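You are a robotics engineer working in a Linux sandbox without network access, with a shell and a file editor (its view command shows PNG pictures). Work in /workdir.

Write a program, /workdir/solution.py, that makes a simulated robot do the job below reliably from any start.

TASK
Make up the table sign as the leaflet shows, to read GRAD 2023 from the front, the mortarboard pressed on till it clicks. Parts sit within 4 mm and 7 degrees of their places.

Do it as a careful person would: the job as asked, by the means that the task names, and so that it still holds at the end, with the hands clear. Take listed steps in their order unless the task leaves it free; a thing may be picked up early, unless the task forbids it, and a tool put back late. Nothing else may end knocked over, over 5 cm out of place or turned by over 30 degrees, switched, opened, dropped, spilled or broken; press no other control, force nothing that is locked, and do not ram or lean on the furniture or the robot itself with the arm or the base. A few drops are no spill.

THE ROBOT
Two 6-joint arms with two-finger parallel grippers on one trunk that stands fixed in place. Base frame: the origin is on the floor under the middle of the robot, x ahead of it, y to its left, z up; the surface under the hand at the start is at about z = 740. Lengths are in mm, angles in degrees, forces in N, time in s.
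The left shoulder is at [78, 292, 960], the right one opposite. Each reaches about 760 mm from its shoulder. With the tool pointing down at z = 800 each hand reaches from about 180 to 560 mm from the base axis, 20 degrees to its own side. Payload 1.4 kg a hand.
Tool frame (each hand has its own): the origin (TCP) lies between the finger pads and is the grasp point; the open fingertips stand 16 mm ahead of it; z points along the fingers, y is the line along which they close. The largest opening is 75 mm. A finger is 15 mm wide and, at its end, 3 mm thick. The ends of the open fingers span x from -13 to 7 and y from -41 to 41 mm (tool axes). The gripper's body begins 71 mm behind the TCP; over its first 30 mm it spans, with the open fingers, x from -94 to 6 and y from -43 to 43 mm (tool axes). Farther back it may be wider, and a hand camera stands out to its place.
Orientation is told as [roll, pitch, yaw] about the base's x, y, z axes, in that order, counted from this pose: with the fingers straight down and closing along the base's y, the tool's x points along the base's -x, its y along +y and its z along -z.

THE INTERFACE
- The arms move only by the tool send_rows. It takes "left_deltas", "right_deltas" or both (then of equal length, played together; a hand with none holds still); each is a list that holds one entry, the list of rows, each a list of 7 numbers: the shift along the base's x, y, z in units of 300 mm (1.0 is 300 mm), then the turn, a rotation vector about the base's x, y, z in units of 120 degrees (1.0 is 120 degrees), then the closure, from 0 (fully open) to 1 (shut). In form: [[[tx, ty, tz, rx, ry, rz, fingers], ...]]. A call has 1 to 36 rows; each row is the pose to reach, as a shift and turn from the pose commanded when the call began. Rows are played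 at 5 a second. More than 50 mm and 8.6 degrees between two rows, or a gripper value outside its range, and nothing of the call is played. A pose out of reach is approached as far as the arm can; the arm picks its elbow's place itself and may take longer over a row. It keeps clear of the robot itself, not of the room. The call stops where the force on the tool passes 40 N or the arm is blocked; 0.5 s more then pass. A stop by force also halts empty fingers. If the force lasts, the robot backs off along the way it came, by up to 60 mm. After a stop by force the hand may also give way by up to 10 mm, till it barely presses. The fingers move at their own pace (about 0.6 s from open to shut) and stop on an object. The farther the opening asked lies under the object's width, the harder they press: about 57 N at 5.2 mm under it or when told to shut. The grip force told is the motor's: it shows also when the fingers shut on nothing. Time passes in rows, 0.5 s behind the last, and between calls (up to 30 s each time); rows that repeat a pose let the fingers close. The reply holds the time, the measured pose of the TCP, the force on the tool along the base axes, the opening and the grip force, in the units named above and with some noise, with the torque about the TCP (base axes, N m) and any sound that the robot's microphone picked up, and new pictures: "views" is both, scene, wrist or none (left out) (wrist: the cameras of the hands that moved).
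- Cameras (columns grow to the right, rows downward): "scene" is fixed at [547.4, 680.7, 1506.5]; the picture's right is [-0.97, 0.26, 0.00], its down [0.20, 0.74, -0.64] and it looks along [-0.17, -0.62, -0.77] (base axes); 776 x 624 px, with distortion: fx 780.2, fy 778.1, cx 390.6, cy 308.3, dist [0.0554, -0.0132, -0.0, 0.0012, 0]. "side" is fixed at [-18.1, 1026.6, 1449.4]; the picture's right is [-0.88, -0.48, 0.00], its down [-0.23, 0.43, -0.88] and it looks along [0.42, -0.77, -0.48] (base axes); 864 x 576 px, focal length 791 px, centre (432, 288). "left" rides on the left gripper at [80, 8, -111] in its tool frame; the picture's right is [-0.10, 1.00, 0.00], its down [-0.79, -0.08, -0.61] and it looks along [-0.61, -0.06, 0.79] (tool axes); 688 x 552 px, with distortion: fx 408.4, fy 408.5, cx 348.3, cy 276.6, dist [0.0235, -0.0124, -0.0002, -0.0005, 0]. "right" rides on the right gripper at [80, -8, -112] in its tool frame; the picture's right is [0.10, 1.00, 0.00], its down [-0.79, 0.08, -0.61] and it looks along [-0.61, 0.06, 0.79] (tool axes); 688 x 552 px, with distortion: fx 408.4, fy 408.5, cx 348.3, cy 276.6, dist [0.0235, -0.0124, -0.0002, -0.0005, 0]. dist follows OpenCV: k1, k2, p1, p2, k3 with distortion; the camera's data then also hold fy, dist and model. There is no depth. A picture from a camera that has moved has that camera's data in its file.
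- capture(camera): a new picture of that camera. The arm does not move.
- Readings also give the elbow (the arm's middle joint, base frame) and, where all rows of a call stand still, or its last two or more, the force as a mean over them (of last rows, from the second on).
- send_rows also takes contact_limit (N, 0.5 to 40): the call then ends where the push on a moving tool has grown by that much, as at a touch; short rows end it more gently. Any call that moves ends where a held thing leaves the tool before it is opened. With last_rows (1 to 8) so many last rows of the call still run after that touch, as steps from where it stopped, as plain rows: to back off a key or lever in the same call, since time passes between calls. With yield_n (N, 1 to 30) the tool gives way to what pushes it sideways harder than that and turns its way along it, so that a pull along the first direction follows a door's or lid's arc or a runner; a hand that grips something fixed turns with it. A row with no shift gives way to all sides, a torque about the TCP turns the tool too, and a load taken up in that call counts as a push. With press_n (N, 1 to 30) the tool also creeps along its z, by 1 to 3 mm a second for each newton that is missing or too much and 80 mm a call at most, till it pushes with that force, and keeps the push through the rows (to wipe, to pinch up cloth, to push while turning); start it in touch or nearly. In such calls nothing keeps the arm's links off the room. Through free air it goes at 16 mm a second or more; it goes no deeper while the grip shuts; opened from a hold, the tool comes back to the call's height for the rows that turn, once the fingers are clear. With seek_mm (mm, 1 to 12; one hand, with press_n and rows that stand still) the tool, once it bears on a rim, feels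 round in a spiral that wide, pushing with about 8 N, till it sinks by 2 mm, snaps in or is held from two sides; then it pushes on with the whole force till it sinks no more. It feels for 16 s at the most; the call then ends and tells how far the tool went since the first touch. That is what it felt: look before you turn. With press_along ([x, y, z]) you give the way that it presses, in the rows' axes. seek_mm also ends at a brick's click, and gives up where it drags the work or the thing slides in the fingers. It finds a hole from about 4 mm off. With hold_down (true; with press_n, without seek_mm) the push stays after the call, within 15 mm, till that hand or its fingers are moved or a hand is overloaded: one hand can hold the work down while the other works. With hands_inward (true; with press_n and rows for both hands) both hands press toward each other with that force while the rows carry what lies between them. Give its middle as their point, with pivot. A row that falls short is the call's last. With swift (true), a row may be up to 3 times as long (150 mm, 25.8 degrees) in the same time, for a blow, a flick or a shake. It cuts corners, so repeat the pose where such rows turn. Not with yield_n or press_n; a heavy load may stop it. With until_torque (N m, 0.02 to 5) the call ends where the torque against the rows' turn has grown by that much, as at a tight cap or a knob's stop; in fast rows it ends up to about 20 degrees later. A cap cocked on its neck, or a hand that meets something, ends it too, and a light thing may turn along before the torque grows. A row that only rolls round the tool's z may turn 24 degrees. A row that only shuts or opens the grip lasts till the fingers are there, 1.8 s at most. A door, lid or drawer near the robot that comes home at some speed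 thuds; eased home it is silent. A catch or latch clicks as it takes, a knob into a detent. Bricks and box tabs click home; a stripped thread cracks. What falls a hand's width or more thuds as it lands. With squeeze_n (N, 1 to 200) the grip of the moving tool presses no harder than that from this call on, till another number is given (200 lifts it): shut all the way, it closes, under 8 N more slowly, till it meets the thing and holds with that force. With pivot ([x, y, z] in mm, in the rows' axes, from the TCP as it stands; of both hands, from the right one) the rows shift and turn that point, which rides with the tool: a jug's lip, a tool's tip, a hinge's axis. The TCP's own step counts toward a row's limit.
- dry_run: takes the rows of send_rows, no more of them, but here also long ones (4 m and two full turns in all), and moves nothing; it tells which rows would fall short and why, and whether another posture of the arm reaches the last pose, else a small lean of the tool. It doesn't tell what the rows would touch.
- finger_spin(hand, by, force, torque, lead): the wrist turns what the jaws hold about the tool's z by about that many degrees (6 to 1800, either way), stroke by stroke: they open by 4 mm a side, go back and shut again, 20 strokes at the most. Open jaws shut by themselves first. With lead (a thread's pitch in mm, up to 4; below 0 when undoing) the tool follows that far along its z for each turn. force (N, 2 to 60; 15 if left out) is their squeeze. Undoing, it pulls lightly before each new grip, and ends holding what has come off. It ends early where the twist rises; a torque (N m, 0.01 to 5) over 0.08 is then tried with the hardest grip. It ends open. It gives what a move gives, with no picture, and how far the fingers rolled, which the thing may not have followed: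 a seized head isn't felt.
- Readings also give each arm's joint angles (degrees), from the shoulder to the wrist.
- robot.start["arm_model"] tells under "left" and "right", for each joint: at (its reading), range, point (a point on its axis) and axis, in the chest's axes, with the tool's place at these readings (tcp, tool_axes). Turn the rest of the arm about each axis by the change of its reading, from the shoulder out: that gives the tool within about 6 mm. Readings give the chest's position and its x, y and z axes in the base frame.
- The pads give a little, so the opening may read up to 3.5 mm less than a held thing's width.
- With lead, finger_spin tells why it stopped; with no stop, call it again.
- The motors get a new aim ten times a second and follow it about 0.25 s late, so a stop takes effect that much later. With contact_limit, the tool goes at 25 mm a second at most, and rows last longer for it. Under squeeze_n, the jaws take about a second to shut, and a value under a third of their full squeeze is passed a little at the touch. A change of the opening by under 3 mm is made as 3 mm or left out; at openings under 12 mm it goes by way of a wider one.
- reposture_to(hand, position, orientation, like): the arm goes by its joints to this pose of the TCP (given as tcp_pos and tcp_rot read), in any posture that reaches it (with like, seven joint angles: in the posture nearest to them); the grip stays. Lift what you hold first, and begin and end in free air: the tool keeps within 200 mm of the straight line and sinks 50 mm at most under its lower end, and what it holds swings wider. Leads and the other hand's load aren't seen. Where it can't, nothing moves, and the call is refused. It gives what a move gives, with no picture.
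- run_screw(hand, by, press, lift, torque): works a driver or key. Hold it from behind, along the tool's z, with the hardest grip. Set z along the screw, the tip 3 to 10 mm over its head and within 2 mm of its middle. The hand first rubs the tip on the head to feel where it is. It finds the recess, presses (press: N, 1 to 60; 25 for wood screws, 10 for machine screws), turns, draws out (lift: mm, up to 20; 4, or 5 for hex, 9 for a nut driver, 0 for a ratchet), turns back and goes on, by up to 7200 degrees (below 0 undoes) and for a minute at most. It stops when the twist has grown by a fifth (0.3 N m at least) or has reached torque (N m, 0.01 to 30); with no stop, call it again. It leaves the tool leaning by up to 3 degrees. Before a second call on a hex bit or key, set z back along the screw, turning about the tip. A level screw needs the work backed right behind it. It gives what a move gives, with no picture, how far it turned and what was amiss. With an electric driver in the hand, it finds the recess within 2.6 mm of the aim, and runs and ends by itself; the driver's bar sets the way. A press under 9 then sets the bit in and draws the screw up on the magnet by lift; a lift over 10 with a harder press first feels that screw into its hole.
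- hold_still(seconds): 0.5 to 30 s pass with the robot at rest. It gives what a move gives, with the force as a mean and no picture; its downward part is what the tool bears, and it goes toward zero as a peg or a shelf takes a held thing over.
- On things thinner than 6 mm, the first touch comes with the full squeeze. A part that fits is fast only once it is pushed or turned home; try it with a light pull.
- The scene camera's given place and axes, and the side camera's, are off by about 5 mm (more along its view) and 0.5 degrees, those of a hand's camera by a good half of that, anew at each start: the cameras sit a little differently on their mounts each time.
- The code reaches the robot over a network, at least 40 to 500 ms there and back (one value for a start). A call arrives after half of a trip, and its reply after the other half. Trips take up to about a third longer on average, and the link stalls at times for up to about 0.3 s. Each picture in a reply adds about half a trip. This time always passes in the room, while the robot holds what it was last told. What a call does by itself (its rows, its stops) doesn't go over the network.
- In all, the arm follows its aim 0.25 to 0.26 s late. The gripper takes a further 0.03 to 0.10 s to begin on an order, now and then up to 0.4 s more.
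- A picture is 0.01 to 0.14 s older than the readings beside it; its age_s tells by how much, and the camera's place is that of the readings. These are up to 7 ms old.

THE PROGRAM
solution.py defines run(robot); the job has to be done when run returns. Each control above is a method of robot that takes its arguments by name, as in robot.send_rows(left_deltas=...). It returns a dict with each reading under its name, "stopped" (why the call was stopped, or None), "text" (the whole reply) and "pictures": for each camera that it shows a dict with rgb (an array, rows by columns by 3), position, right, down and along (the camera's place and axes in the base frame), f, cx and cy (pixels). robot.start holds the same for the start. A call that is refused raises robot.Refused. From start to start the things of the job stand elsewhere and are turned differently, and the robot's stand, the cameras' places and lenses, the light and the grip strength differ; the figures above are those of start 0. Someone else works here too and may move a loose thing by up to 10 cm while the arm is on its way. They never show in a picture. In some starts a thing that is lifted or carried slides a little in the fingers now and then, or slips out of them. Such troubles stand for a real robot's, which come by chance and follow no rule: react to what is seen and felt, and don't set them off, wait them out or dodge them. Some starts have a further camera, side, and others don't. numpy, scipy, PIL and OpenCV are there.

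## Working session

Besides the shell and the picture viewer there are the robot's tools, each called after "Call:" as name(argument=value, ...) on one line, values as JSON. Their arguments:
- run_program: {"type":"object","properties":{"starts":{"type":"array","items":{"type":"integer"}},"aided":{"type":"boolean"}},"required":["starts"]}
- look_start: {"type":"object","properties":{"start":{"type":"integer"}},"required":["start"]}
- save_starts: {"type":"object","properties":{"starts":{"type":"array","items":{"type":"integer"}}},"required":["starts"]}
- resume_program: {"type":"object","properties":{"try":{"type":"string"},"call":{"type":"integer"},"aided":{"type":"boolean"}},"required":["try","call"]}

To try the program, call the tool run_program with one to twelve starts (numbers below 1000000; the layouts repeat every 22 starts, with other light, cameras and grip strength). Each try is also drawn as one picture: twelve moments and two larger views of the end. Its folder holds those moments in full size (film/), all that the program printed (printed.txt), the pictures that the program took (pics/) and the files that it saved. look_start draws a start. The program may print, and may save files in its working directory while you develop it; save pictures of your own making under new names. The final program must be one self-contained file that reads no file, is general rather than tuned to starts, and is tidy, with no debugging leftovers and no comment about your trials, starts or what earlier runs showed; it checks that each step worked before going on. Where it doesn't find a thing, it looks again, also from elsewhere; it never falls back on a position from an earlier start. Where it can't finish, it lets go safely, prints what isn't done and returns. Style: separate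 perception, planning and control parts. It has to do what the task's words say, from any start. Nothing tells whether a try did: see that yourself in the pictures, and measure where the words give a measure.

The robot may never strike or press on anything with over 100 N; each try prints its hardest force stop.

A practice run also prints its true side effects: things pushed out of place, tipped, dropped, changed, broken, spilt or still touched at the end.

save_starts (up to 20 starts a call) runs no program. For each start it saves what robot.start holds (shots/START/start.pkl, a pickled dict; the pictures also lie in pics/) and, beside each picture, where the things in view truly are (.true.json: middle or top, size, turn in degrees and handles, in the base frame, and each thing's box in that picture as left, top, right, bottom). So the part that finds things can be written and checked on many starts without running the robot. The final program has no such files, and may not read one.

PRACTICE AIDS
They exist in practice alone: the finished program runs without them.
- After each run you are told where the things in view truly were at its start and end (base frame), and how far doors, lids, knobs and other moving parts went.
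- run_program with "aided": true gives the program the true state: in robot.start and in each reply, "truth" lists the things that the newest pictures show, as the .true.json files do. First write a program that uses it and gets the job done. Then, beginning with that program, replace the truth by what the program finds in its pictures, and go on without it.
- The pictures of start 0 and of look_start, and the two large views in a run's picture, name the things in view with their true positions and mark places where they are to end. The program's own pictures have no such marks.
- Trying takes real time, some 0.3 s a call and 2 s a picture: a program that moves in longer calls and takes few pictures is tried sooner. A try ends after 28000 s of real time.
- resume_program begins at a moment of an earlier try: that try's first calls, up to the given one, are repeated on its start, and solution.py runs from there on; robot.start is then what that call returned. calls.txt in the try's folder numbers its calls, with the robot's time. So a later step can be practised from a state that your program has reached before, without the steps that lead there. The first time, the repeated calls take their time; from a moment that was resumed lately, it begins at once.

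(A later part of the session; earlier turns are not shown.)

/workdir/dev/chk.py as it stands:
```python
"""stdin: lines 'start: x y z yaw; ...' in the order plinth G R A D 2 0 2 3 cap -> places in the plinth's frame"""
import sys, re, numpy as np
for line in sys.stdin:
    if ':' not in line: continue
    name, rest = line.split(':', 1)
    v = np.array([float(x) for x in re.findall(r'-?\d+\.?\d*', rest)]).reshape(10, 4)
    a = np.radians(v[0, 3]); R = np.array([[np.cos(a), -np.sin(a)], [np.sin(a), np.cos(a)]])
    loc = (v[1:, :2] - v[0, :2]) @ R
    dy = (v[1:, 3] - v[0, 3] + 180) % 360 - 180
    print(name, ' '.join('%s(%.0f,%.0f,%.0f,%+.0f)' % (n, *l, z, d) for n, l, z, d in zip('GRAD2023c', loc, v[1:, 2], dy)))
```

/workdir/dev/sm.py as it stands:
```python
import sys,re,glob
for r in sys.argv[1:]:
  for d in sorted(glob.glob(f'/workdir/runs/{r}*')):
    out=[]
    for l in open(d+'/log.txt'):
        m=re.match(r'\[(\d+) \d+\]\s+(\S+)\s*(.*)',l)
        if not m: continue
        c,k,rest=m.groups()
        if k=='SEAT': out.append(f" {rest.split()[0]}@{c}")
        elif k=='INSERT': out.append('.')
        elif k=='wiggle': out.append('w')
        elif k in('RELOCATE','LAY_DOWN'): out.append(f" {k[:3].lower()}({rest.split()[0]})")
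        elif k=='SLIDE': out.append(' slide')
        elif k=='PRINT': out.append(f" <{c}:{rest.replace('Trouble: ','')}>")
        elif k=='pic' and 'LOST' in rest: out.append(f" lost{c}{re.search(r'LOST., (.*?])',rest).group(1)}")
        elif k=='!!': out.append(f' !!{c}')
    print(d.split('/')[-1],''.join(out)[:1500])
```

```bash
cd /workdir && cp -r src /tmp/src_038 && python3 dev/chk.py <<'E'
269: 328 -2 779 110; 334 -105 846 110; 312 -43 846 110; 289 19 846 110; 266 81 846 109; 359 0 781 110; 377 -47 781 110; 394 -94 781 110; 343 47 781 110; 329 109 791 110
266: 350 30 779 -68; 341 133 846 -68; 365 72 846 -68; 390 10 846 -68; 414 -51 846 -68; 281 120 781 -68; 300 74 781 -68; 319 27 781 -68; 337 -19 781 -68; 353 -81 791 -68
275: 351 48 779 -64; 335 151 846 -64; 364 91 846 -64; 392 31 846 -64; 421 -28 846 -64; 277 133 781 -64; 298 88 781 -64; 320 43 781 -64; 342 -2 781 -64; 362 -62 791 -64
276: 360 23 779 40; 265 -17 846 40; 316 25 846 40; 366 67 846 40; 417 109 846 40; 372 -6 781 39; 334 -38 781 40; 295 -69 781 40; 411 26 781 39; 464 60 791 40
277: 371 -86 779 132; 416 -179 846 133; 371 -130 846 133; 326 -81 846 132; 282 -33 846 133; 399 -72 781 132; 433 -109 781 132; 467 -146 781 132; 365 -35 781 132; 329 17 791 132
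278: 381 -22 779 130; 422 -117 846 130; 379 -66 846 130; 337 -16 846 130; 294 35 846 130; 410 -9 781 130; 442 -48 781 130; 474 -86 781 130; 378 29 781 130; 343 83 791 130
279: 335 51 779 -62; 315 152 846 -62; 346 94 846 -62; 377 36 846 -61; 408 -22 846 -62; 257 133 781 -62; 280 88 781 -62; 305 44 781 -61; 328 0 781 -62; 351 -59 791 -62
280: 363 -51 779 114; 376 -154 846 114; 349 -93 846 114; 322 -33 846 114; 296 28 846 113; 394 -47 781 114; 414 -93 781 114; 435 -139 781 114; 374 -1 781 114; 356 60 791 114
281: 335 103 779 121; 360 2 846 121; 326 59 846 121; 292 116 846 121; 259 172 846 121; 365 110 781 121; 391 68 781 121; 416 24 781 122; 340 153 781 121; 315 212 791 120
282: 363 96 779 -50; 323 191 846 -50; 365 140 846 -50; 407 89 846 -50; 450 39 846 -50; 271 160 781 -50; 303 122 781 -50; 335 83 781 -50; 367 45 781 -50; 401 -9 791 -51
283: 342 10 779 96; 322 -92 846 96; 315 -25 846 96; 308 40 846 97; 301 106 846 96; 372 5 781 96; 378 -45 781 96; 383 -95 781 96; 367 54 781 96; 368 118 791 96
284: 334 38 779 110; 340 -65 846 110; 317 -3 846 110; 295 59 846 110; 272 121 846 109; 366 40 781 110; 382 -7 781 110; 400 -54 781 110; 349 87 781 109; 335 149 791 110
E
python3 dev/sm.py 038 | cut -c1-220 | head -80
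```

```text
269 G(-99,30,846,+0) R(-33,29,846,+0) A(33,29,846,+0) D(99,30,846,-1) 2(-9,-30,781,+0) 0(-59,-31,781,+0) 2(-109,-31,781,+0) 3(41,-31,781,+0) c(104,-39,791,+0)
266 G(-99,30,846,+0) R(-33,30,846,+0) A(34,30,846,+0) D(99,29,846,+0) 2(-109,-30,781,+0) 0(-60,-30,781,+0) 2(-9,-30,781,+0) 3(41,-30,781,+0) c(104,-39,791,+0)
275 G(-100,31,846,+0) R(-33,31,846,+0) A(33,29,846,+0) D(99,30,846,+0) 2(-109,-29,781,+0) 0(-59,-30,781,+0) 2(-9,-30,781,+0) 3(41,-30,781,+0) c(104,-38,791,+0)
276 G(-98,30,846,+0) R(-32,30,846,+0) A(33,30,846,+0) D(99,29,846,+0) 2(-9,-30,781,-1) 0(-59,-30,781,+0) 2(-109,-29,781,+0) 3(41,-30,781,-1) c(103,-39,791,+0)
277 G(-99,29,846,+1) R(-33,29,846,+1) A(34,30,846,+0) D(99,31,846,+1) 2(-8,-30,781,+0) 0(-59,-31,781,+0) 2(-109,-31,781,+0) 3(42,-30,781,+0) c(105,-38,791,+0)
278 G(-99,30,846,+0) R(-32,30,846,+0) A(33,30,846,+0) D(100,30,846,+0) 2(-9,-31,781,+0) 0(-59,-30,781,+0) 2(-109,-30,781,+0) 3(41,-30,781,+0) c(105,-38,791,+0)
279 G(-99,30,846,+0) R(-33,30,846,+0) A(33,30,846,+1) D(99,30,846,+0) 2(-109,-30,781,+0) 0(-58,-31,781,+0) 2(-8,-30,781,+1) 3(42,-30,781,+0) c(105,-38,791,+0)
280 G(-99,30,846,+0) R(-33,30,846,+0) A(33,30,846,+0) D(99,29,846,-1) 2(-9,-30,781,+0) 0(-59,-30,781,+0) 2(-110,-30,781,+0) 3(41,-30,781,+0) c(104,-39,791,+0)
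281 G(-99,31,846,+0) R(-33,30,846,+0) A(33,30,846,+0) D(98,30,846,+0) 2(-9,-29,781,+0) 0(-59,-30,781,+0) 2(-109,-29,781,+1) 3(40,-30,781,+0) c(104,-39,791,-1)
282 G(-98,30,846,+0) R(-32,30,846,+0) A(34,29,846,+0) D(100,30,846,+0) 2(-108,-29,781,+0) 0(-58,-29,781,+0) 2(-8,-30,781,+0) 3(42,-30,781,+0) c(105,-38,791,-1)
283 G(-99,31,846,+0) R(-32,31,846,+0) A(33,31,846,+1) D(100,31,846,+0) 2(-8,-29,781,+0) 0(-58,-30,781,+0) 2(-109,-30,781,+0) 3(41,-29,781,+0) c(105,-37,791,+0)
284 G(-99,30,846,+0) R(-33,30,846,+0) A(33,29,846,+0) D(99,30,846,-1) 2(-9,-31,781,+0) 0(-59,-30,781,+0) 2(-109,-31,781,+0) 3(41,-31,781,-1) c(104,-39,791,+0)
038_start266  slide rel(2) lay(2) rel(cap) lay(cap) G@85.w. R@140. A@190.w. D@247. 2@293.w. 0@359.w. 2@412. 3@458.w. cap@502.w <526:The sign is made up.>
038_start269  slide rel(cap) lay(cap) G@70.w R@118.w. A@177. lay(D) D@245. 2@290. 0@334. 2@387. 3@430.w.w cap@492. <519:The sign is made up.>
038_start275  slide rel(2) lay(2) rel(cap) lay(cap) G@79. R@122. A@172. <197:the D isn't where it was> D@227. 2@270. 0@314.w. 2@371.w. 3@434. cap@465. <488:The sign is made up.>
038_start276  slide rel(2) lay(2) G@72. R@116. A@165. D@213.w.w.w.w 2@297. 0@339.w. 2@405.w.w 3@464. rel(cap) <492:the cap isn't where it was> rel(cap) lay(cap) cap@526. <549:The sign is made up.>
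038_start277  slide rel(2) lay(2) rel(cap) lay(cap) G@87. R@135. A@186. D@234. 2@284. 0@329. 2@374.w 3@422.w cap@452. <478:The sign is made up.>
038_start278  slide G@57. R@106. A@153. D@196. 2@240.w 0@287. 2@330. 3@373. rel(cap) lay(cap) cap@426. <448:The sign is made up.>
038_start279  slide rel(R) lay(R) rel(0) lay(0) rel(2) lay(2) G@101. R@145. <171:the A isn't where it was> A@205.w.w D@261.w.w 2@321. 0@364. 2@409. 3@452. cap@487. <510:The sign is made up.>
038_start280  slide rel(cap) lay(cap) G@70. R@114. A@161.w <203:the D has slid in the fingers> D@218. 2@266. 0@310. 2@355. 3@398.w cap@434. <457:The sign is made up.>
038_start281  slide rel(cap) lay(cap) G@71. R@119. A@166. D@213. 2@257. 0@303. 2@348. 3@406. cap@434. <456:The sign is made up.>
038_start282  slide rel(R) lay(R) rel(2) lay(2) G@89. R@133. A@179. rel(D) lay(D) D@241. 2@286. 0@332. 2@377. 3@425.w. cap@470. <492:The sign is made up.>
038_start283  slide rel(2) <10:the 2 isn't where it was> slide rel(2) lay(2) <29:the left hand is held up> rel(cap) lay(cap) G@104. R@147. A@198. D@248.w. 2@315. 0@362.w lay(2) 2@436. 3@478. cap@507. <530:The sign is mad
038_start284  slide G@54. R@101. A@146. D@192. 2@241.w. 0@299. 2@343. 3@386.w rel(cap) lay(cap) cap@438. <464:The sign is made up.>
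```

View /workdir/runs/038_start283/film.png

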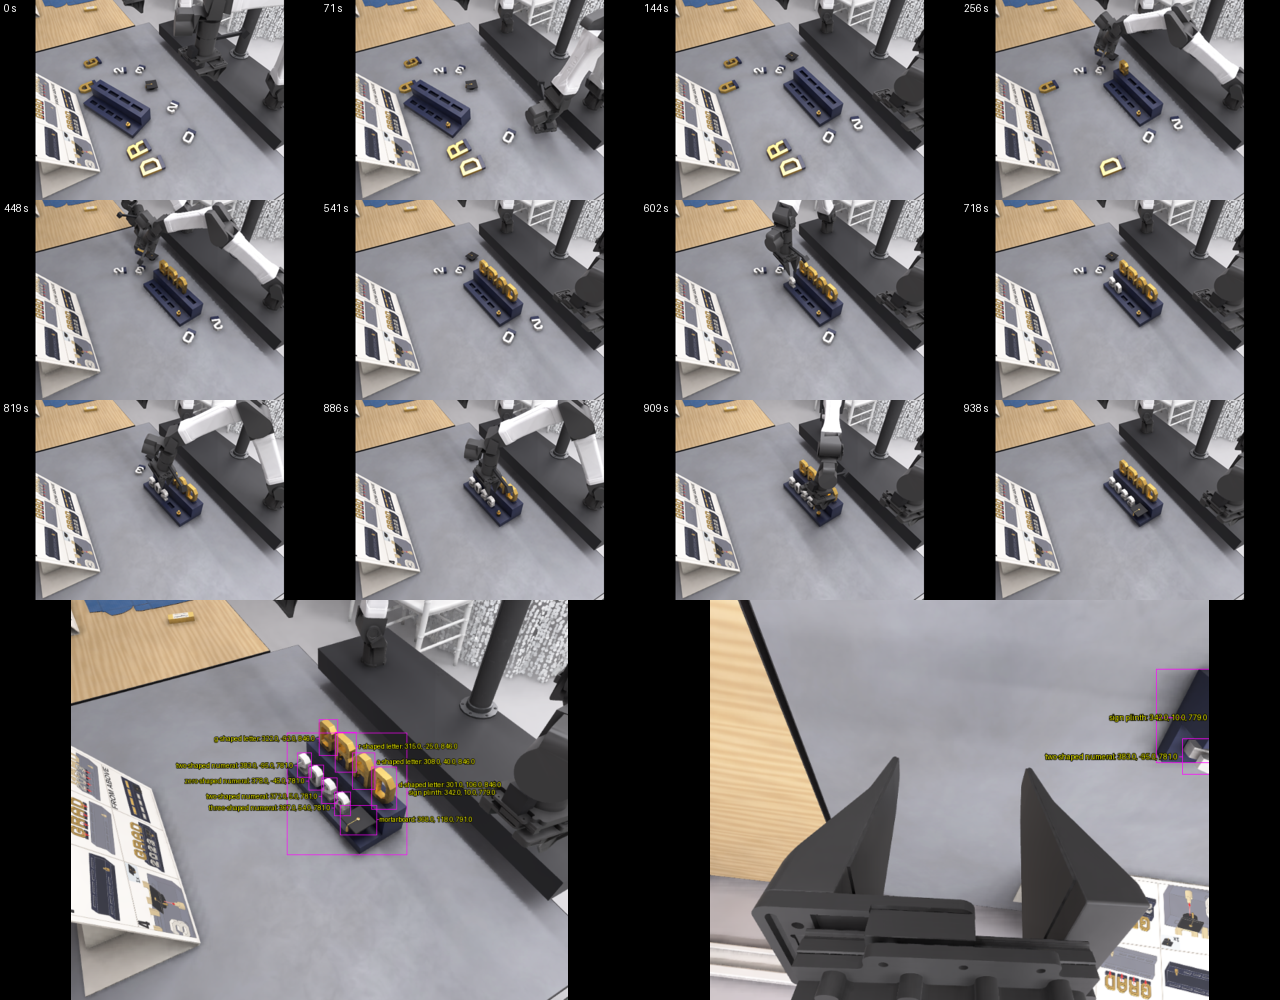

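```bash
cd /workdir && cat src/i_job.py
```

```text
# ======================================================================================
# The job
# ======================================================================================

MOST_SETBACKS, MOST_DOUBTS = 14, 3
SURVEY_SPOTS = ((520, 0), (500, 280), (330, 0), (650, 120), (330, 300), (640, 400))
# Where, beside its seat, a part is tried in turn till it goes in.
PROBES = ((0, 0), (0, 0), (0, 1.3), (0, -1.3), (1.5, 0), (-1.5, 0))
PRESS_FORCES = (10, 15, 20, 25, 30, 35)
# The joint readings at which a hand holds a part up for the other hand's camera.
SHOWING = np.array([15.0, 5.0, 95.0, 72.0, 90.0, 15.0])


class Job:
    def __init__(self, robot):
        self.start = robot.start
        self.world = World(robot.start)
        self.planner = Planner(self.world)
        self.rig = Rig(robot, self.world, self.planner)
        self.plinth, self.arms = self.world.plinth, self.world.arms
        self.grasp = None
        self.setbacks = 0
        self.finished = False

    def run(self):
        pictures = [self.world.develop(name, self.start["pictures"][name]) for name in CAMERAS]
        self.world.find_leaflet(pictures)
        for picture in pictures:
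            self.attempt(self.world.observe, picture)
        for hand in HANDS:
            self.attempt(self.seek_leaflet, hand, pictures)
        fewest, troubles, doubts = len(SEATS), 0, 0
        while not self.finished and self.setbacks < MOST_SETBACKS:
            if not self.attempt(self.advance):
                troubles, doubts = troubles + 1, doubts + 1
            self.setbacks += 1
            if len(self.steps_left()) < fewest:
                fewest, troubles, doubts, self.setbacks = len(self.steps_left()), 0, 0, 0
            self.planner.unrest = np.clip(2.0 * max(troubles - 1, self.setbacks - 3), 0, 8)
            if doubts >= MOST_DOUBTS and not self.held() and self.attempt(self.start_afresh):
                doubts = 0
        if self.finished:
            print("The sign is made up.")
        else:
            self.give_up()

    @staticmethod
    def attempt(action, *arguments):
        """Tells whether an action went through; whatever goes wrong, the job goes on from there."""
        try:
            action(*arguments)
        except Exception as trouble:
            print(f"{type(trouble).__name__}: {trouble}")
            return False
        return True

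    def start_afresh(self):
        """Trouble that keeps coming may lie in what has been learnt, so that is learnt anew."""
        for hand in HANDS:
            self.rig.park(hand)
        self.world.start_afresh()

    def give_up(self):
        for hand in HANDS:
            part = self.world.held(hand)
            if part is not None and not self.attempt(self.lay_down, part, KINDS.index(part.kind)):
                self.attempt(self.let_go, part)
            self.attempt(self.rig.park, hand)
        print("Not in place:", ", ".join(KINDS[step] for step in self.steps_left()) or "unchecked")

    def held(self):
        return self.world.held("left") or self.world.held("right")

    def steps_left(self):
        return [step for step, kind in enumerate(KINDS)
                if self.world.occupant(step) is None or (kind == "cap" and not self.rig.clicked)]

    def parts_left(self):
        """The parts that aren't seated yet, by step. Of two alike, each goes to the far seat."""
        steps = self.steps_left()
        seated = [self.world.occupant(step) for step in range(len(SEATS)) if step not in steps]
        loose = [part for part in self.world.parts if part not in seated]
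        loose.sort(key=lambda part: -part.middle[1] if part.known else 0)
        parts = {}
        for step in sorted(steps, key=lambda step: (self.plinth.pose @ SEATS[step][1])[1, 3]):
            parts[step] = next(part for part in loose
                               if part.kind == KINDS[step] and part not in parts.values())
        return dict(sorted(parts.items()))

    def advance(self):
        """Does the next thing that is needed."""
        held = self.held()
        if held is None or not self.plinth.known:
            self.survey()
        parts = self.parts_left()
        if held is not None:
            steps = [step for step in parts if KINDS[step] == held.kind]
            if steps[0] == min(parts) and self.setbacks % 4 != 3:
                self.deliver(held, steps[0])
            else:
                self.lay_down(held, steps[0])
        elif not parts:
            self.finished = True
        elif not self.planner.seats_in_reach(parts, self.plinth.pose):
            self.move_plinth(parts)
        else:
            self.fetch(parts[min(parts)], min(parts))

    def fetch(self, part, step):
        if not part.known:
            raise Trouble(f"can't find the {part.kind}")
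        pick = self.planner.delivery(part, step)
        if pick is None:
            self.relocate(part, step)
        else:
            self.pick(part, pick)
            self.deliver(part, step)

    # ----- Looking

    def seek_leaflet(self, hand, pictures):
        """Adds a look at the back of the table to the pictures, if they don't show the leaflet."""
        if not self.world.leaflet.known and self.watch(hand, (700, 0, TABLE_Z + 110), 400, X):
            pictures.append(self.rig.picture(hand))
            self.world.find_leaflet(pictures)
            self.rig.park(hand)

    def survey(self):
        """Looks over the table from the parked hands, and from elsewhere for what is missing."""
        for hand in HANDS:
            self.rig.park(hand)
        self.rig.look(CAMERAS)
        for part, hand in itertools.product(self.world.parts, HANDS):
            if part.local is None and part.trace is not None:
                self.glance(hand, (*part.trace[:2], TABLE_Z))
        for (x, y), hand in itertools.product(SURVEY_SPOTS, HANDS):
            if not all(thing.known for thing in self.world.things):
                self.glance(hand, (x, y * side_of(hand), TABLE_Z), self.plinth)
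        for hand in HANDS:
            if not self.plinth.known:
                raise Trouble("can't find the plinth")
            if hand not in self.plinth.witnesses:
                self.glance(hand, self.plinth.middle, self.plinth)

    def glance(self, hand, target, thing=None):
        if not self.world.held(hand) and self.watch(hand, target, 330, thing=thing):
            self.rig.look([hand, "scene"])
            self.rig.park(hand)

    def watch(self, hand, target, distance, facing=None, thing=None):
        """Brings a free hand's camera to bear on a point; gives the cameras that do."""
        viewpoints = self.planner.viewpoints(hand, np.array(target), distance, facing, thing)
        for q in itertools.islice(viewpoints, 3):
            if self.planner.route(hand, q, FULL_OPENING) is not None:
                self.rig.travel(hand, q, FULL_OPENING)
                return [hand]
        return []

    def watch_face(self, hand, part):
        return self.watch(hand, part.middle, 190, part.pose[:3, 1], part)

    def check(self, cameras, *things):
        """Looks at things that have to be in view for the work to go on."""
        seen = self.rig.look(cameras, things)
        for thing in things:
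            if thing not in seen or not thing.known:
                raise Trouble(f"the {thing.kind} isn't where it should be")
            self.check_hold(thing)

    def check_hold(self, thing):
        if thing.in_hand and not is_near(inverse(thing.local), self.grasp.local, 7, 8):
            raise Trouble(f"the {thing.kind} has slid in the fingers")

    # ----- Taking hold and letting go

    def come_down(self, thing, reach):
        """Brings a hand down on a thing, looking on the way."""
        rig, hand, grasp = self.rig, reach.hand, reach.grasp
        planned = thing.pose
        rig.travel(hand, self.arms[hand].angles(shift(z=HOVER) @ planned @ grasp.local),
                   grasp.opening)
        rig.look(["scene"])
        picture = rig.picture(hand)
        score = self.world.observe(picture, [thing]).get(thing, 0)
        if thing.known and score < SURE_FIT and thing.parent is None and thing is not self.plinth:
            score = self.world.confirm(picture, thing)
        if not score:
            self.world.lose(thing)
        if not self.planner.still_free(thing, planned, reach):
            raise Trouble(f"the {thing.kind} isn't where it was")
        rig.glide(hand, shift(z=20) @ thing.pose @ grasp.local)
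        rig.look([hand], [thing])
        if not self.planner.still_free(thing, planned, reach):
            self.lift(hand)
            raise Trouble(f"the {thing.kind} isn't where it was")
        thing.handled = True
        rig.settle(hand, shift(z=20) @ thing.pose @ grasp.local, 2.5)
        rig.settle(hand, thing.pose @ grasp.local, 1.5)

    def close_on(self, thing, reach):
        self.come_down(thing, reach)
        self.grasp = reach.grasp
        if not self.rig.grip(reach.hand, reach.grasp.width):
            self.release(reach.hand)
            raise Trouble(f"the {reach.hand} hand missed the {thing.kind}")

    def lift(self, hand):
        self.rig.glide(hand, shift(z=HOVER) @ self.arms[hand].pose)

    def release(self, hand):
        self.rig.set_opening(hand, self.grasp.opening)
        self.lift(hand)

    def pick(self, part, reach):
        self.close_on(part, self.planner.widened(part, reach))
        self.grasp = reach.grasp
        self.world.attach(part, reach.hand, reach.grasp.local)
        self.lift(reach.hand)
        self.rig.look([reach.hand], [part])

    def held_grasp(self, part):
        return self.grasp._replace(local=inverse(part.local))

    def lay_down(self, part, step, slide=None):
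        rig, hand = self.rig, part.parent.hand
        rig.park(other(hand))
        place = (self.planner.resting_place(part, step, hand, self.held_grasp(part), slide)
                 or self.planner.resting_place(part, step, hand,
                                               self.grasp._replace(local=part.hold), slide))
        if place is None:
            raise Trouble(f"found no place for the {part.kind}")
        rig.travel(hand, self.arms[hand].angles(shift(z=HOVER) @ place.tool))
        # A hand that is held up on the way down has met the table sooner than it thought.
        arrived = self.attempt(rig.settle, hand, place.tool, 2.0)
        self.world.put(part, None, place.pose, (4, 4, 0.15, 0.1, 0.1, 4))
        if not arrived:
            rig.ease_off(hand)
        self.release(hand)
        if part not in rig.look([hand], [part]):
            self.world.lose(part)

    def let_go(self, part):
        """Lowers a part straight down till it is just over what lies below, and opens the hand."""
        hand = part.parent.hand
        drop = self.planner.room_below(hand)
        self.rig.glide(hand, shift(z=-drop) @ self.arms[hand].pose)
        self.world.lose(part)
        self.release(hand)

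    # ----- Making room

    def move_plinth(self, parts):
        slide = self.planner.slide(parts)
        if slide is None:
            raise Trouble("found no way to bring the plinth within reach")
        for step in slide.in_the_way:
            self.relocate(parts[step], step, slide)
        for hand in HANDS:
            self.rig.park(hand)
        rig, plinth, hand = self.rig, self.plinth, slide.reach.hand
        self.close_on(plinth, slide.reach)
        hold = inverse(plinth.pose) @ self.arms[hand].pose
        self.attempt(rig.drag, hand, slide.goal @ hold)
        self.world.put(plinth, None, laid_flat(plinth.shape, self.arms[hand].pose @ inverse(hold)),
                       (6, 6, 0.15, 0.1, 0.1, 4))
        self.attempt(rig.glide, hand, plinth.pose @ hold)
        self.release(hand)
        rig.look([hand], [plinth])

    def relocate(self, part, step, slide=None):
        for hand in HANDS:
            self.rig.park(hand)
        if not part.known:
            raise Trouble(f"can't find the {part.kind}")
        pick = self.planner.relocation(part, step, slide)
        if pick is None:
            self.pull(part)
            raise Trouble(f"the {part.kind} had to be drawn into the open")
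        self.pick(part, pick)
        self.lay_down(part, step, slide)

    def pull(self, part):
        pull = self.planner.pull(part)
        if pull is None:
            raise Trouble(f"found no way to move the {part.kind}")
        self.come_down(part, pull.reach)
        self.world.lose(part)
        self.rig.stroke(pull.reach.hand, pull.way)
        self.lift(pull.reach.hand)
        self.rig.set_opening(pull.reach.hand, FULL_OPENING)
        self.rig.look([pull.reach.hand])

    # ----- From the hand to the seat

    def deliver(self, part, step):
        hand = part.parent.hand
        grasp = self.grasp = self.held_grasp(part)
        if not self.planner.can_seat(step, hand, grasp):
            handover = self.planner.handover(part, hand, grasp,
                                             self.planner.seatings(step, self.plinth.pose))
            if handover is None:
                return self.lay_down(part, step)
            self.hand_over(part, handover)
        self.seat(part, step)

    def hand_over(self, part, handover):
        rig, giver = self.rig, part.parent.hand
        taker, grasp = other(giver), handover.grasp
        rig.park(taker)
        rig.travel(giver, handover.q)
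        rig.look([giver], [part])
        self.check_hold(part)
        self.stand_off(taker, part, grasp)
        if part in rig.look([taker], [part]):
            rig.look([giver], [part])
            self.check_hold(part)
        else:
            self.check(self.watch_face(taker, part) or [giver], part)
            self.stand_off(taker, part, grasp)
        rig.settle(taker, part.pose @ grasp.local @ shift(z=-28), 2.5)
        rig.look([taker], [part])
        self.check_hold(part)
        rig.settle(taker, part.pose @ grasp.local, 1.5)
        if not rig.grip(taker, grasp.width):
            self.draw_back(taker, grasp.opening)
            raise Trouble(f"the {taker} hand missed the {part.kind}")
        self.world.attach(part, taker, grasp.local)
        opening, self.grasp = self.grasp.opening, grasp
        self.draw_back(giver, opening)
        rig.look([giver, taker], [part])

    def stand_off(self, hand, part, grasp):
        q = self.arms[hand].angles(part.pose @ grasp.local @ shift(z=-STAND_OFF))
        self.rig.set_opening(hand, grasp.opening)
        self.rig.travel(hand, q)

    def draw_back(self, hand, opening):
        self.rig.set_opening(hand, opening)
        self.rig.glide(hand, self.arms[hand].pose @ shift(z=-STAND_OFF))

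    def over_seat(self, part, step, *offset):
        """The pose of the tool that holds a part so far from its seat."""
        return self.plinth.pose @ shift(*offset) @ SEATS[step][1] @ inverse(part.local)

    def is_in(self, part, step, height):
        """Whether a part is right over its seat, and by less than a height."""
        x, y, z = (inverse(self.plinth.pose @ SEATS[step][1]) @ part.pose)[:3, 3]
        return np.hypot(x, y) < 4 and z < height

    def hover(self, part, step):
        """Brings a part over its seat, and gives the cameras that watch it there."""
        rig, hand = self.rig, part.parent.hand
        rig.park(other(hand))
        rig.travel(hand, self.arms[hand].angles(self.over_seat(part, step, 0, 0, HOVER - 10)))
        rig.look([hand], [self.plinth, part])
        if not self.plinth.known:
            raise Trouble("the plinth isn't where it was")
        return (self.watch_face(other(hand), part) or ["scene"]) + [hand]

    def show(self, part):
        """Holds a part up to the other hand's camera, to learn how it lies in the fingers."""
        hand = part.parent.hand
        self.rig.park(other(hand))
        self.rig.travel(hand, SHOWING)
        self.check(self.watch_face(other(hand), part) + [hand], part)

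    def seat(self, part, step):
        """Sets a part in its seat, while the other hand's camera watches if it can."""
        rig, hand, plinth = self.rig, part.parent.hand, self.plinth
        cameras = self.hover(part, step)
        for count, probe in enumerate(PROBES):
            if part not in rig.look(cameras, [plinth, part]) or (count == 1 and "scene" in cameras):
                self.show(part)
                cameras = self.hover(part, step)
                rig.look(cameras, [plinth, part])
            self.check_hold(part)
            if self.insert(part, step, probe):
                break
        else:
            self.lift(hand)
            raise Trouble(f"the {part.kind} didn't go into its seat")
        if part.kind == "cap":
            rig.press(hand, part.local[:3, 3], PRESS_FORCES)
        self.world.put(part, plinth, SEATS[step][1], IN_SEAT)
        self.release(hand)
        if rig.look(cameras, [plinth, part]).get(part, 0) < CLEAR_FIT:
            self.inspect(part)

    def inspect(self, part):
        """Looks at a seated part from elsewhere, and gives it up for lost if it isn't seen."""
        for hand in HANDS:
            self.rig.park(other(hand))
            if not part.known:
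                return
            if part in self.rig.look(self.watch_face(hand, part), [self.plinth, part]):
                return
        self.world.lose(part)

    def insert(self, part, step, probe):
        """Lowers a part into its seat, and tells whether it went in; if not, lifts it off again."""
        rig, hand, foot = self.rig, part.parent.hand, part.local[:3, 3]
        mouth = PIN_TOP - POST_TOP if part.kind == "cap" else FOOT
        if not (self.plinth.known
                and is_near(self.over_seat(part, step, 0, 0, mouth), self.arms[hand].pose, 60, 25)):
            raise Trouble("the plinth isn't where it was")
        rig.settle(hand, self.over_seat(part, step, 0, 0, mouth + 6), 2.0, foot, slack=1.5)
        rig.look([hand], [self.plinth, part])
        if not self.plinth.known:
            raise Trouble("the plinth isn't where it was")
        rig.settle(hand, self.over_seat(part, step, *probe, mouth + 3.5), 0.9, foot, slack=3)
        rig.glide(hand, self.over_seat(part, step, *probe, mouth - 9), GENTLE)
        if not self.is_in(part, step, mouth - 5):
            rig.wiggle(hand, foot)
        for _ in range(2):
            if self.is_in(part, step, mouth - 5):
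                rig.glide(hand, self.over_seat(part, step, 0, 0, -1), GENTLE)
            if self.is_in(part, step, 5):
                return True
        rig.glide(hand, shift(z=12) @ self.arms[hand].pose)
        rig.glide(hand, self.over_seat(part, step, 0, 0, mouth + 8))
        return False


def run(robot):
    Job(robot).run()
```

```bash
cd /workdir && cat src/a_geometry.py src/c_robot.py src/h_control.py
```

```text
"""Make up the GRAD 2023 table sign.

If need be, the plinth is first slid to where the hands reach all its seats. Each character is
picked up, passed to the other hand, which takes it by its faces, and stood in its slot. The
mortarboard is set on its peg and pressed home. Every reach is guided by the hand cameras.

Lengths are in mm, angles in degrees, and a pose is a 4 x 4 matrix in the base frame.
"""
import collections
import functools
import itertools

import cv2
import numpy as np
from scipy import ndimage
from scipy.sparse import csgraph
from scipy.spatial.transform import Rotation

# ======================================================================================
# Geometry
# ======================================================================================

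HANDS = ("left", "right")
CAMERAS = ("scene", *HANDS)
TABLE_Z = 740.0
RAD = np.pi / 180
X, Y, Z = np.eye(3)


def other(hand):
    return "right" if hand == "left" else "left"


def side_of(hand):
    return 1.0 if hand == "left" else -1.0


def wrap(angle):
    return (angle + 180.0) % 360.0 - 180.0


def unit(v):
    return v / np.maximum(np.linalg.norm(v, axis=-1, keepdims=True), 1e-9)


def pose(rotation=None, position=(0.0, 0.0, 0.0)):
    T = np.eye(4)
    if rotation is not None:
        T[:3, :3] = rotation
    T[:3, 3] = position
    return T


def shift(x=0.0, y=0.0, z=0.0):
    return pose(None, (x, y, z))


def turn(vector):
    """The pose that turns by a rotation vector."""
    return pose(cv2.Rodrigues(np.asarray(vector, float) * RAD)[0])


def axis_turn(axis, angle):
    """The pose that turns about a base axis; an array of angles gives a stack of poses."""
    angle = np.asarray(angle, float) * RAD
    T = np.tile(np.eye(4), angle.shape + (1, 1))
    i, j = (axis + 1) % 3, (axis + 2) % 3
    T[..., i, i] = T[..., j, j] = np.cos(angle)
    T[..., j, i] = np.sin(angle)
    T[..., i, j] = -T[..., j, i]
    return T


def rot_x(angle):
    return axis_turn(0, angle)


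def rot_y(angle):
    return axis_turn(1, angle)


def rot_z(angle):
    return axis_turn(2, angle)


def inverse(T):
    return np.linalg.inv(T)


def apply(T, points):
    """Points moved by a pose, or by each of a stack of poses."""
    offset = T[:3, 3] if T.ndim == 2 else T[:, None, :3, 3]
    return points @ np.swapaxes(T[..., :3, :3], -1, -2) + offset


def rotation_vector(R):
    return Rotation.from_matrix(R[:3, :3]).as_rotvec() / RAD


def nudged(T, step):
    """T shifted by step[:3] and turned about its own origin by step[3:], in the outer axes."""
    return pose(turn(step[3:])[:3, :3] @ T[:3, :3], T[:3, 3] + step[:3])


def difference(T, start):
    """The step for which nudged(start, step) is T."""
    return np.r_[T[:3, 3] - start[:3, 3], rotation_vector(T[:3, :3] @ start[:3, :3].T)]


def apart(T, start):
    """The distance and the angle between two poses."""
    step = difference(T, start)
    return np.linalg.norm(step[:3]), np.linalg.norm(step[3:])


def is_near(T, start, distance, angle):
    return bool(np.all(np.less(apart(T, start), (distance, angle))))


def between(start, end, share):
    return nudged(start, share * difference(end, start))


def heading(v):
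    return np.arctan2(v[1], v[0]) / RAD


def cross_matrix(v):
    return np.array([[0, -v[2], v[1]], [v[2], 0, -v[0]], [-v[1], v[0], 0.0]])


def lever(offset):
    """Maps a step about one point to the same step about a point that lies offset from it."""
    A = np.eye(6)
    A[:3, 3:] = -cross_matrix(offset) * RAD
    return A


def in_axes(T):
    """Maps a step given in the axes of T to the outer axes."""
    return np.kron(np.eye(2), T[:3, :3])


def box_distance(points, low, high):
    gap = np.maximum(np.asarray(low) - points, points - np.asarray(high))
    return np.linalg.norm(np.maximum(gap, 0), axis=-1) + np.minimum(gap.max(axis=-1), 0)


def cylinder_distance(points, centre, radius, low, high):
    """Distance to a cylinder that stands along z."""
    radial = np.hypot(points[..., 0] - centre[0], points[..., 1] - centre[1])
    return box_distance(np.stack([radial, points[..., 2]], -1), (-radius, low), (radius, high))


def rod_distance(points, start, end, radius):
    axis = np.subtract(end, start)
    share = np.clip((points - start) @ axis / max(axis @ axis, 1e-9), 0, 1)
    return np.linalg.norm(points - start - share[..., None] * axis, axis=-1) - radius


def lattice(low, high, step):
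    """Points that fill a box from corner to corner, at most a step apart."""
    axes = [np.linspace(a, b, int(np.ceil((b - a) / step)) + 1) for a, b in zip(low, high)]
    return np.stack(np.meshgrid(*axes, indexing="ij"), -1).reshape(-1, len(axes))


def shell(low, high, step):
    """The points of a lattice that lie on the faces of its box."""
    points = lattice(low, high, step)
    return points[box_distance(points, low, high) > -1e-6]


def circle(centre, radius, corners=20):
    angles = np.arange(corners) * 2 * np.pi / corners
    return np.c_[np.cos(angles), np.sin(angles)] * radius + centre


def rectangle(x0, y0, x1, y1):
    return np.array([(x0, y0), (x1, y0), (x1, y1), (x0, y1)], float)


# ======================================================================================
# Models: the arms and their grippers
# ======================================================================================

DOWN = pose(np.diag([-1.0, 1.0, -1.0]))
FULL_OPENING = 75.0
JOINT_RANGE = np.array([(-148, 173), (-88, 118), (2, 175), (-88, 88), (2, 178), (-118, 118)], float)
PLAY = np.array([0.15, 0.05, 0, 0, 0, 0])
# How stiffly each joint follows its aim, in N m a radian.
STIFFNESS = np.array([80.0, 80.0, 80.0, 10.0, 10.0, 10.0])
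UPPER_ARM, FOREARM, WRIST_LINK = 264.0, (245.0, 0.0, 60.0), 74.0
WRIST_TO_TOOL = np.array([44.0, 0.0, 166.3])

# A finger from its root to its tip: z, its thickness there, and the x of its back edge.
FINGER = np.array([(-66, 25, -94), (-53, 25, -94), (-40, 19.5, -60), (-28, 14.3, -42),
                   (-12, 7.4, -30), (3.5, 4.7, -19), (16, 2.5, -7)], float)
FINGER_FRONT = 7.0
PALM = ((-94, -43, -101), (6, 43, -66))
# The gripper's motor, the camera's stalk and the camera: two ends and a radius each.
GRIPPER_RODS = [((-44, 0, -110), (-44, 0, -166), 32), ((-20, 0, -125), (85, 0, -122), 10),
                ((87, -8, -120), (87, 8, -120), 17)]
# The arm: the link frame, two ends in that frame and a radius for each rod.
ARM_RODS = [(0, (0, 0, 0), (0, 0, UPPER_ARM), 42), (1, (0, 0, -5), (20, 0, 50), 52),
            (1, (20, 0, 60), FOREARM, 36), (2, (0, 0, 0), (0, 0, -WRIST_LINK), 44),
            (2, (0, 0, -WRIST_LINK), (72, 0, -WRIST_LINK), 42)]


def link_frames(hand, q):
    """The poses of shoulder, elbow, forearm's end, wrist and tool at these joint angles."""
    s = side_of(hand)
    q = np.moveaxis(np.asarray(q, float), -1, 0)
    shoulder = shift(60, 300 * s, 960) @ rot_z(-s * q[0]) @ shift(20) @ rot_y(q[1])
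    elbow = shoulder @ shift(z=UPPER_ARM) @ rot_y(q[2] - 90)
    end = elbow @ shift(*FOREARM) @ rot_y(q[3] - 90)
    wrist = end @ shift(z=-WRIST_LINK) @ rot_x(s * (q[4] - 90)) @ rot_z(s * q[5]) @ DOWN
    return np.stack([shoulder, elbow, end, wrist, wrist @ shift(*WRIST_TO_TOOL)])


def tool_pose(hand, q):
    return link_frames(hand, q)[-1]


def joint_angles(hand, T):
    """The joint angles, elbow up, for a tool pose or a stack of them; NaN where out of reach."""
    s = side_of(hand)
    wrist = T[..., :3, 3] - T[..., :3, :3] @ WRIST_TO_TOOL - (60, 300 * s, 960)
    swing = np.arctan2(wrist[..., 1], wrist[..., 0]) / RAD
    M = rot_z(-swing) @ T @ DOWN
    pitch = np.arctan2(M[..., 0, 2], M[..., 2, 2])
    out = np.hypot(wrist[..., 0], wrist[..., 1]) - 20 + WRIST_LINK * np.sin(pitch)
    up = wrist[..., 2] + WRIST_LINK * np.cos(pitch)
    fore = np.linalg.norm(FOREARM)
    cosine = (out ** 2 + up ** 2 - UPPER_ARM ** 2 - fore ** 2) / (2 * UPPER_ARM * fore)
    bend = np.arccos(np.where(abs(cosine) <= 1, cosine, np.nan))
    lean = np.arctan2(out, up) - np.arctan2(fore * np.sin(bend), UPPER_ARM + fore * cosine)
    elbow = bend + np.arctan2(FOREARM[2], FOREARM[0])
    return np.stack([-s * swing, lean / RAD, elbow / RAD, wrap((pitch - lean - elbow) / RAD + 180),
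                     90 - s * np.arcsin(np.clip(M[..., 1, 2], -1, 1)) / RAD,
                     s * np.arctan2(M[..., 1, 0], M[..., 1, 1]) / RAD], -1)


def joint_room(q):
    """How many degrees the joints are from their limits and from a straight elbow."""
    room = np.minimum(q - JOINT_RANGE[:, 0], JOINT_RANGE[:, 1] - q)
    room[..., 2] = np.minimum(room[..., 2], (q[..., 2] - 25) / 2)
    room[..., 4] -= 15
    return np.nan_to_num(room.min(-1), nan=-90.0)


def tool_jacobian(hand, q):
    """The tool's step for one degree of each joint."""
    poses = tool_pose(hand, q + np.vstack([np.zeros(6), 0.01 * np.eye(6)]))
    return np.stack([difference(T, poses[0]) for T in poses[1:]], 1) / 0.01


def joint_leads(hand, q, point, force):
    """How far the soft joints have to aim beyond q to exert a force at a point of the tool."""
    levers = (lever(tool_pose(hand, q)[:3, :3] @ point) @ tool_jacobian(hand, q))[:3] / RAD / 1000
    return force @ levers / STIFFNESS / RAD


def gravity_levers(hand, q):
    """How far the gripper's weight rises with each joint, in units of 200 mm a radian."""
    moved = np.asarray(q)[..., None, :] + np.vstack([np.zeros(6), np.eye(6)])
    height = (tool_pose(hand, moved) @ (-40, 0, -110, 1))[..., 2]
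    return (height[..., 1:] - height[..., :1]) / RAD / 200


def gripper_shape(opening):
    def distance(points):
        x, y, z = np.moveaxis(points, -1, 0)
        out = abs(y) - opening / 2
        thickness, back = (np.interp(z, FINGER[:, 0], FINGER[:, i]) for i in (1, 2))
        gaps = np.stack([np.maximum(-out, 0.92 * (out - thickness)),
                         np.maximum(x - FINGER_FRONT, 0.7 * (back - x)),
                         np.maximum(z - FINGER[-1, 0], FINGER[0, 0] - z)], -1)
        fingers = np.linalg.norm(np.maximum(gaps, 0), axis=-1) + np.minimum(gaps.max(-1), 0)
        return np.minimum.reduce([fingers, box_distance(points, *PALM)]
                                 + [rod_distance(points, *rod) for rod in GRIPPER_RODS])

    return Shape((-94, -63, -200), (105, 63, 16), distance)


@functools.lru_cache(None)
def gripper_balls(opening):
    """Balls that cover a gripper, as rows of centre and radius; the fingers' come first."""
    balls = []
    for z in (16, 10, 3.5, -4, -12, -20, -28, -40, -53, -66):
        thickness, back = (np.interp(z, FINGER[:, 0], FINGER[:, i]) for i in (1, 2))
        for x in lattice([back], [FINGER_FRONT], 12 if z > -30 else 25)[:, 0]:
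            balls += [(x, sign * (opening / 2 + out), z, 0)
                      for sign in (-1, 1) for out in (0, thickness)]
    balls += [(*point, 0) for point in shell(*PALM, 26)]
    for start, end, radius in GRIPPER_RODS:
        count = int(np.linalg.norm(np.subtract(end, start)) / radius) + 2
        balls += [(*point, radius) for point in np.linspace(start, end, count)]
    return np.array(balls, float)


def finger_outline(hand, opening):
    """The straight pieces of the fingers' outline as their own camera sees it."""
    half, front = opening / 2, 6.6
    lines = []
    for sign, root in ((-1, [(25.1, -53.4), (25.1, -61.5)]), (1, [(21.6, -46)])):
        outer = [(front, sign * (half + out), z) for out, z in [(2.5, 16), (7.4, -11.7)] + root]
        inner = [(x, sign * (half + 0.7), z) for x, z in ((-6.5, 17.3), (-19, 3.5), (-38.6, -28))]
        lines += list(zip(outer, outer[1:])) + list(zip(inner, inner[1:]))
    lines.append(((front - 2, -half - 25.1, -61.5), (front - 25, -half - 25.1, -61.5)))
    lines.append(((front, half - 30, -63.4), (front, half - 12, -63.4)))
    return np.array(lines) * (1, side_of(hand), 1)


def gripper_screens(hand, opening):
    """Sets of points whose convex hulls hide what the gripper hides from its own camera."""
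    half = opening / 2
    screens = [shell((-94, -46, -85), (8, 46, -67), 20),
               shell((-30, half - 38, -72), (7, half + 26, -63), 20)]
    for sign in (-1, 1):
        for pair in zip(FINGER, FINGER[1:]):
            screens.append([(x, sign * (half + out), z) for z, thickness, back in pair
                            for x in (FINGER_FRONT, back) for out in (0, thickness)])
    return [np.array(screen) * (1, side_of(hand), 1) for screen in screens]


class Arm:
    """An arm's last readings, and what is known of the way they differ from the truth."""

    def __init__(self, hand):
        self.hand = hand
        self.offsets = np.zeros(6)
        self.flex = np.array([0, -0.22, -0.07, -0.7, -1.05, 0])
        self.base = shift(450, 0, TABLE_Z)
        self.wander = np.zeros(6)
        self.play = np.zeros(6)
        self.q = self.read = self.opening = None

    def take(self, reply):
        turned = Rotation.from_euler("xyz", reply[self.hand + "_tcp_rot"], degrees=True)
        self.read = pose(turned.as_matrix(), reply[self.hand + "_tcp_pos"]) @ DOWN
        told = np.delete(reply[self.hand + "_joint angles"], 2)
        exact = joint_angles(self.hand, self.read)
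        q = exact if np.all(abs(exact - told) < 1) else told
        if self.q is not None:
            self.play = np.clip(self.play - (q - self.q), -PLAY, PLAY)
        self.q = q
        self.opening = reply[self.hand + "_width"]

    @property
    def stand(self):
        return self.base @ shift(-450, 0, -TABLE_Z)

    def slack(self, q):
        return self.offsets + self.flex * gravity_levers(self.hand, q)

    def frames(self, q):
        """The true link frames at these joint readings."""
        return self.stand @ link_frames(self.hand, q + self.slack(q))

    def angles(self, T):
        """The joint readings at which the tool truly has this pose, or these poses."""
        q = joint_angles(self.hand, inverse(self.stand) @ T)
        return q - self.slack(q - self.offsets)

    @property
    def pose(self):
        """The true pose of the tool now."""
        true = self.stand @ tool_pose(self.hand, self.q + self.slack(self.q) + self.play)
        return nudged(true @ inverse(tool_pose(self.hand, self.q)) @ self.read, self.wander)

    def bodies(self, q=None):
        """The gripper and the links as shapes with their poses, now or at some joint readings."""
        frames = self.frames(self.q if q is None else q)
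        rods = [(apply(frames[link], np.array(ends)), radius) for link, *ends, radius in ARM_RODS]
        ends = np.vstack([ends for ends, _ in rods])

        def distance(points):
            return np.minimum.reduce([rod_distance(points, *ends, radius) for ends, radius in rods])

        return [(gripper_shape(self.opening), self.pose if q is None else frames[-1]),
                (Shape(ends.min(0) - 52, ends.max(0) + 52, distance), np.eye(4))]


# ======================================================================================
# Control
# ======================================================================================

# The longest shift and turn of a row.
BRISK, STEADY, GENTLE = (36.0, 7.5), (14.0, 3.0), (4.0, 1.0)
MOST_ROWS = 36


class Trouble(Exception):
    """A step didn't work."""


def friction_lag(hand, q, way):
    """How far friction keeps each joint behind its aim as it turns one way or the other."""
    load = abs(gravity_levers(hand, q))
    return ((0.16, 0, 0, 0.26, 0.28, 0.22)
            + load * np.where(way > 0, (0, 0.28, 0.21, 0.3, 0.3, 0), (0, 0.4, 0.31, 0.3, 0.3, 0)))


def spaced(start, end, pose_at, pace):
    """The points of a straight line at which the tool's poses are no more than a row apart."""
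    count = 1
    while True:
        points = np.linspace(start, end, count + 1)
        poses = [pose_at(point) for point in points]
        excess = np.max([np.divide(apart(a, b), pace) for a, b in zip(poses, poses[1:])])
        if excess <= 1:
            return list(points[1:])
        count = max(count + 1, int(count * excess))


class Rig:
    """Moves the arms and takes pictures, and keeps the world up to date with the replies."""

    def __init__(self, robot, world, planner):
        self.robot, self.world, self.planner, self.arms = robot, world, planner, world.arms
        self._guess_aims()
        self.openings = dict.fromkeys(HANDS, FULL_OPENING)
        self.widths = {}
        self.clicked = False

    def _guess_aims(self):
        """Rows count from the last aim, which is only roughly known at first and after a stop."""
        self.aims = {hand: arm.read for hand, arm in self.arms.items()}
        self.aim_is_exact = dict.fromkeys(HANDS, False)

    def _take(self, reply):
        self.world.take(reply)
        self.clicked |= any(word in str(reply.get("heard")) for word in ("click", "snap"))
        for hand in HANDS:
            part = self.world.held(hand)
            if part is not None and abs(self.arms[hand].opening - self.widths[hand]) > 4:
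                self.world.lose(part)
                raise Trouble(f"the {part.kind} slipped from the {hand} hand")

    def play(self, hand, poses):
        """Sends the aim through some poses, as they are read."""
        for first in range(0, len(poses), MOST_ROWS):
            chunk = poses[first:first + MOST_ROWS]
            steps = np.array([difference(T, self.aims[hand]) for T in chunk])
            closure = np.full(len(chunk), 1 - self.openings[hand] / FULL_OPENING)
            rows = np.c_[steps[:, :3] / 300, steps[:, 3:] / 120, closure]
            reply = self.robot.send_rows(**{hand + "_deltas": [rows.tolist()]})
            self.aims[hand] = chunk[-1]
            stop = reply["stopped"] or next((key for key in reply if "out of reach" in key), None)
            try:
                self._take(reply)
            finally:
                if stop:
                    self._guess_aims()
            if stop:
                raise Trouble(f"the {hand} arm didn't get there: {stop}")

    def _follow(self, hand, qs):
        """Moves through joint readings, aiming ahead of each joint by its friction."""
        last = self.arms[hand].q
        lead = np.nan_to_num(joint_angles(hand, self.aims[hand]) - last)
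        if not np.all(joint_room(np.array(qs)) > -10):
            raise Trouble(f"the {hand} arm can't reach")
        aims = []
        for q in qs:
            way = np.sign(q - last) * (abs(q - last) > 0.03)
            lag = friction_lag(hand, q, way)
            lead = np.where(way == 0, lead, way * np.clip(way * lead, 0.9 * lag, 2.2 * lag))
            last = np.where(way == 0, last, q)
            aims.append(tool_pose(hand, last + lead))
        poses, before = [], self.aims[hand]
        for aim in aims:
            poses += [between(before, aim, share)
                      for share in spaced(0, 1, functools.partial(between, before, aim), (48, 8.4))]
            before = aim
        self.play(hand, poses + poses[-1:] * 2)

    def ease_off(self, hand):
        """Sets a hand's aim outright to the pose that it has, so that it presses on nothing."""
        T = self.arms[hand].read
        orientation = Rotation.from_matrix((T @ DOWN)[:3, :3]).as_euler("xyz", degrees=True)
        try:
            reply = self.robot.reposture_to(hand=hand, position=T[:3, 3].tolist(),
                                            orientation=orientation.tolist())
        except self.robot.Refused:
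            return
        self.aims[hand], self.aim_is_exact[hand] = T, True
        self._take(reply)

    def travel(self, hand, q, opening=None):
        """Goes to joint readings by a free route, opening as asked on the way."""
        arm = self.arms[hand]
        if not self.aim_is_exact[hand] and arm.pose[2, 3] > TABLE_Z + 40:
            self.ease_off(hand)
        opening = self.openings[hand] if opening is None else opening
        route = self.planner.route(hand, q, max(opening, arm.opening))
        if route is None:
            raise Trouble(f"no free route for the {hand} arm")
        self.openings[hand] = opening
        qs, pose_at = [], functools.partial(tool_pose, hand)
        for start, end in zip([arm.q, *route], route):
            leg = [start] + spaced(start, end, pose_at, BRISK)
            qs += [0.65 * start + 0.35 * leg[1], *leg[1:-1], 0.35 * leg[-2] + 0.65 * end, end]
        self._follow(hand, qs)

    def park(self, hand):
        """Takes a hand out of the way, after the other if that one bars it."""
        if abs(self.arms[hand].q - PARKED).max() > 3:
            if self.planner.route(hand, PARKED, self.arms[hand].opening) is None:
                self.travel(other(hand), PARKED)
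            self.travel(hand, PARKED)

    def glide(self, hand, T, pace=STEADY):
        """Moves the tool in a straight line to a true pose."""
        arm = self.arms[hand]
        pose_at = functools.partial(between, arm.pose, T)
        shares = [0.0] + spaced(0, 1, pose_at, pace)
        shares.insert(-1, 0.3 * shares[-2] + 0.7)
        qs = arm.angles(np.array([pose_at(share) for share in shares]))
        self._follow(hand, list(qs[1:] - qs[0] + arm.q))

    def settle(self, hand, T, tolerance, point=(0.0, 0.0, 0.0), slack=1.0):
        """Glides to a pose, and corrects till a point of the tool is within a tolerance of it.

        Its height may be off by slack times as much.
        """
        for count in range(6):
            now = self.arms[hand].pose
            miss = np.linalg.norm((apply(now, point) - apply(T, point)) / (1, 1, slack))
            if miss < tolerance * (1 + 0.1 * count) and apart(now, T)[1] < 0.6 + tolerance / 2:
                return
            if count >= 2 and apart(now, T)[0] > 14 - 1.5 * count:
                raise Trouble(f"the {hand} hand is held up")
            self.glide(hand, T)

    def drag(self, hand, T):
        """Glides to a pose against a load, aiming beyond it by as much as the tool falls short."""
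        arm, aim = self.arms[hand], T
        for _ in range(3):
            self.glide(hand, aim)
            aim = nudged(aim, difference(T, arm.pose))
            if is_near(arm.pose, T, 10, 4) or not joint_room(arm.angles(aim)) > 0:
                return

    def stroke(self, hand, way, depth=20.0):
        """Bears down with the fingertips, draws them along, and eases off."""
        arm = self.arms[hand]
        corners = [shift(*step) @ arm.pose for step in (0 * Z, -depth * Z, way - depth * Z, way)]
        poses = [between(a, b, share) for a, b in zip(corners, corners[1:])
                 for share in spaced(0, 1, functools.partial(between, a, b), GENTLE) + [1]]
        self._follow(hand, list(arm.angles(np.array(poses))))

    def set_opening(self, hand, opening):
        self.openings[hand] = opening
        self.play(hand, [self.aims[hand]] * 4)

    def grip(self, hand, width):
        """Shuts the fingers, and tells whether they hold something of that width."""
        self.set_opening(hand, 0.0)
        self.widths[hand] = self.arms[hand].opening
        return -5 < self.widths[hand] - width < 2.5

    def _aim_for_force(self, hand, point):
        """The function from a force at a point of the tool to the aim that exerts it."""
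        q, aim = self.arms[hand].q, joint_angles(hand, self.aims[hand])
        return lambda force: tool_pose(hand, aim + joint_leads(hand, q, point, force))

    def wiggle(self, hand, point, down=7.0, sideways=0.7):
        """Pushes down lightly at a point of the tool while urging it round in circles."""
        aim = self._aim_for_force(hand, point)
        shares = np.clip(np.minimum(np.arange(24) / 6, np.arange(21, -3, -1) / 3), 0, 1)
        self.play(hand, [aim(apply(rot_z(45 * i), share * np.array([sideways, 0, -down])))
                         for i, share in enumerate(shares)])

    def press(self, hand, point, forces):
        """Presses straight down with one force after another till something clicks; eases off."""
        aim = self._aim_for_force(hand, point)

        def ramp(start, end):
            count = int(abs(end - start) / 2.5) + 2
            return [aim(-force * Z) for force in np.linspace(start, end, count)]

        self.clicked = False
        try:
            for before, force in zip((0, *forces), forces):
                self.play(hand, ramp(before, force) + ramp(force, force))
                if self.clicked:
                    break
            self.play(hand, ramp(force, 0) + ramp(0, 0))
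        except Trouble:
            self.ease_off(hand)
            if not self.clicked:
                raise

    def picture(self, camera):
        return self.world.develop(camera, self.robot.capture(camera=camera)["pictures"][camera])

    def look(self, cameras, first=()):
        """Takes pictures, and gives the best fit of each thing that they show."""
        scores = {}
        for camera in cameras:
            for thing, score in self.world.observe(self.picture(camera), first).items():
                scores[thing] = max(score, scores.get(thing, 0))
        return scores
```

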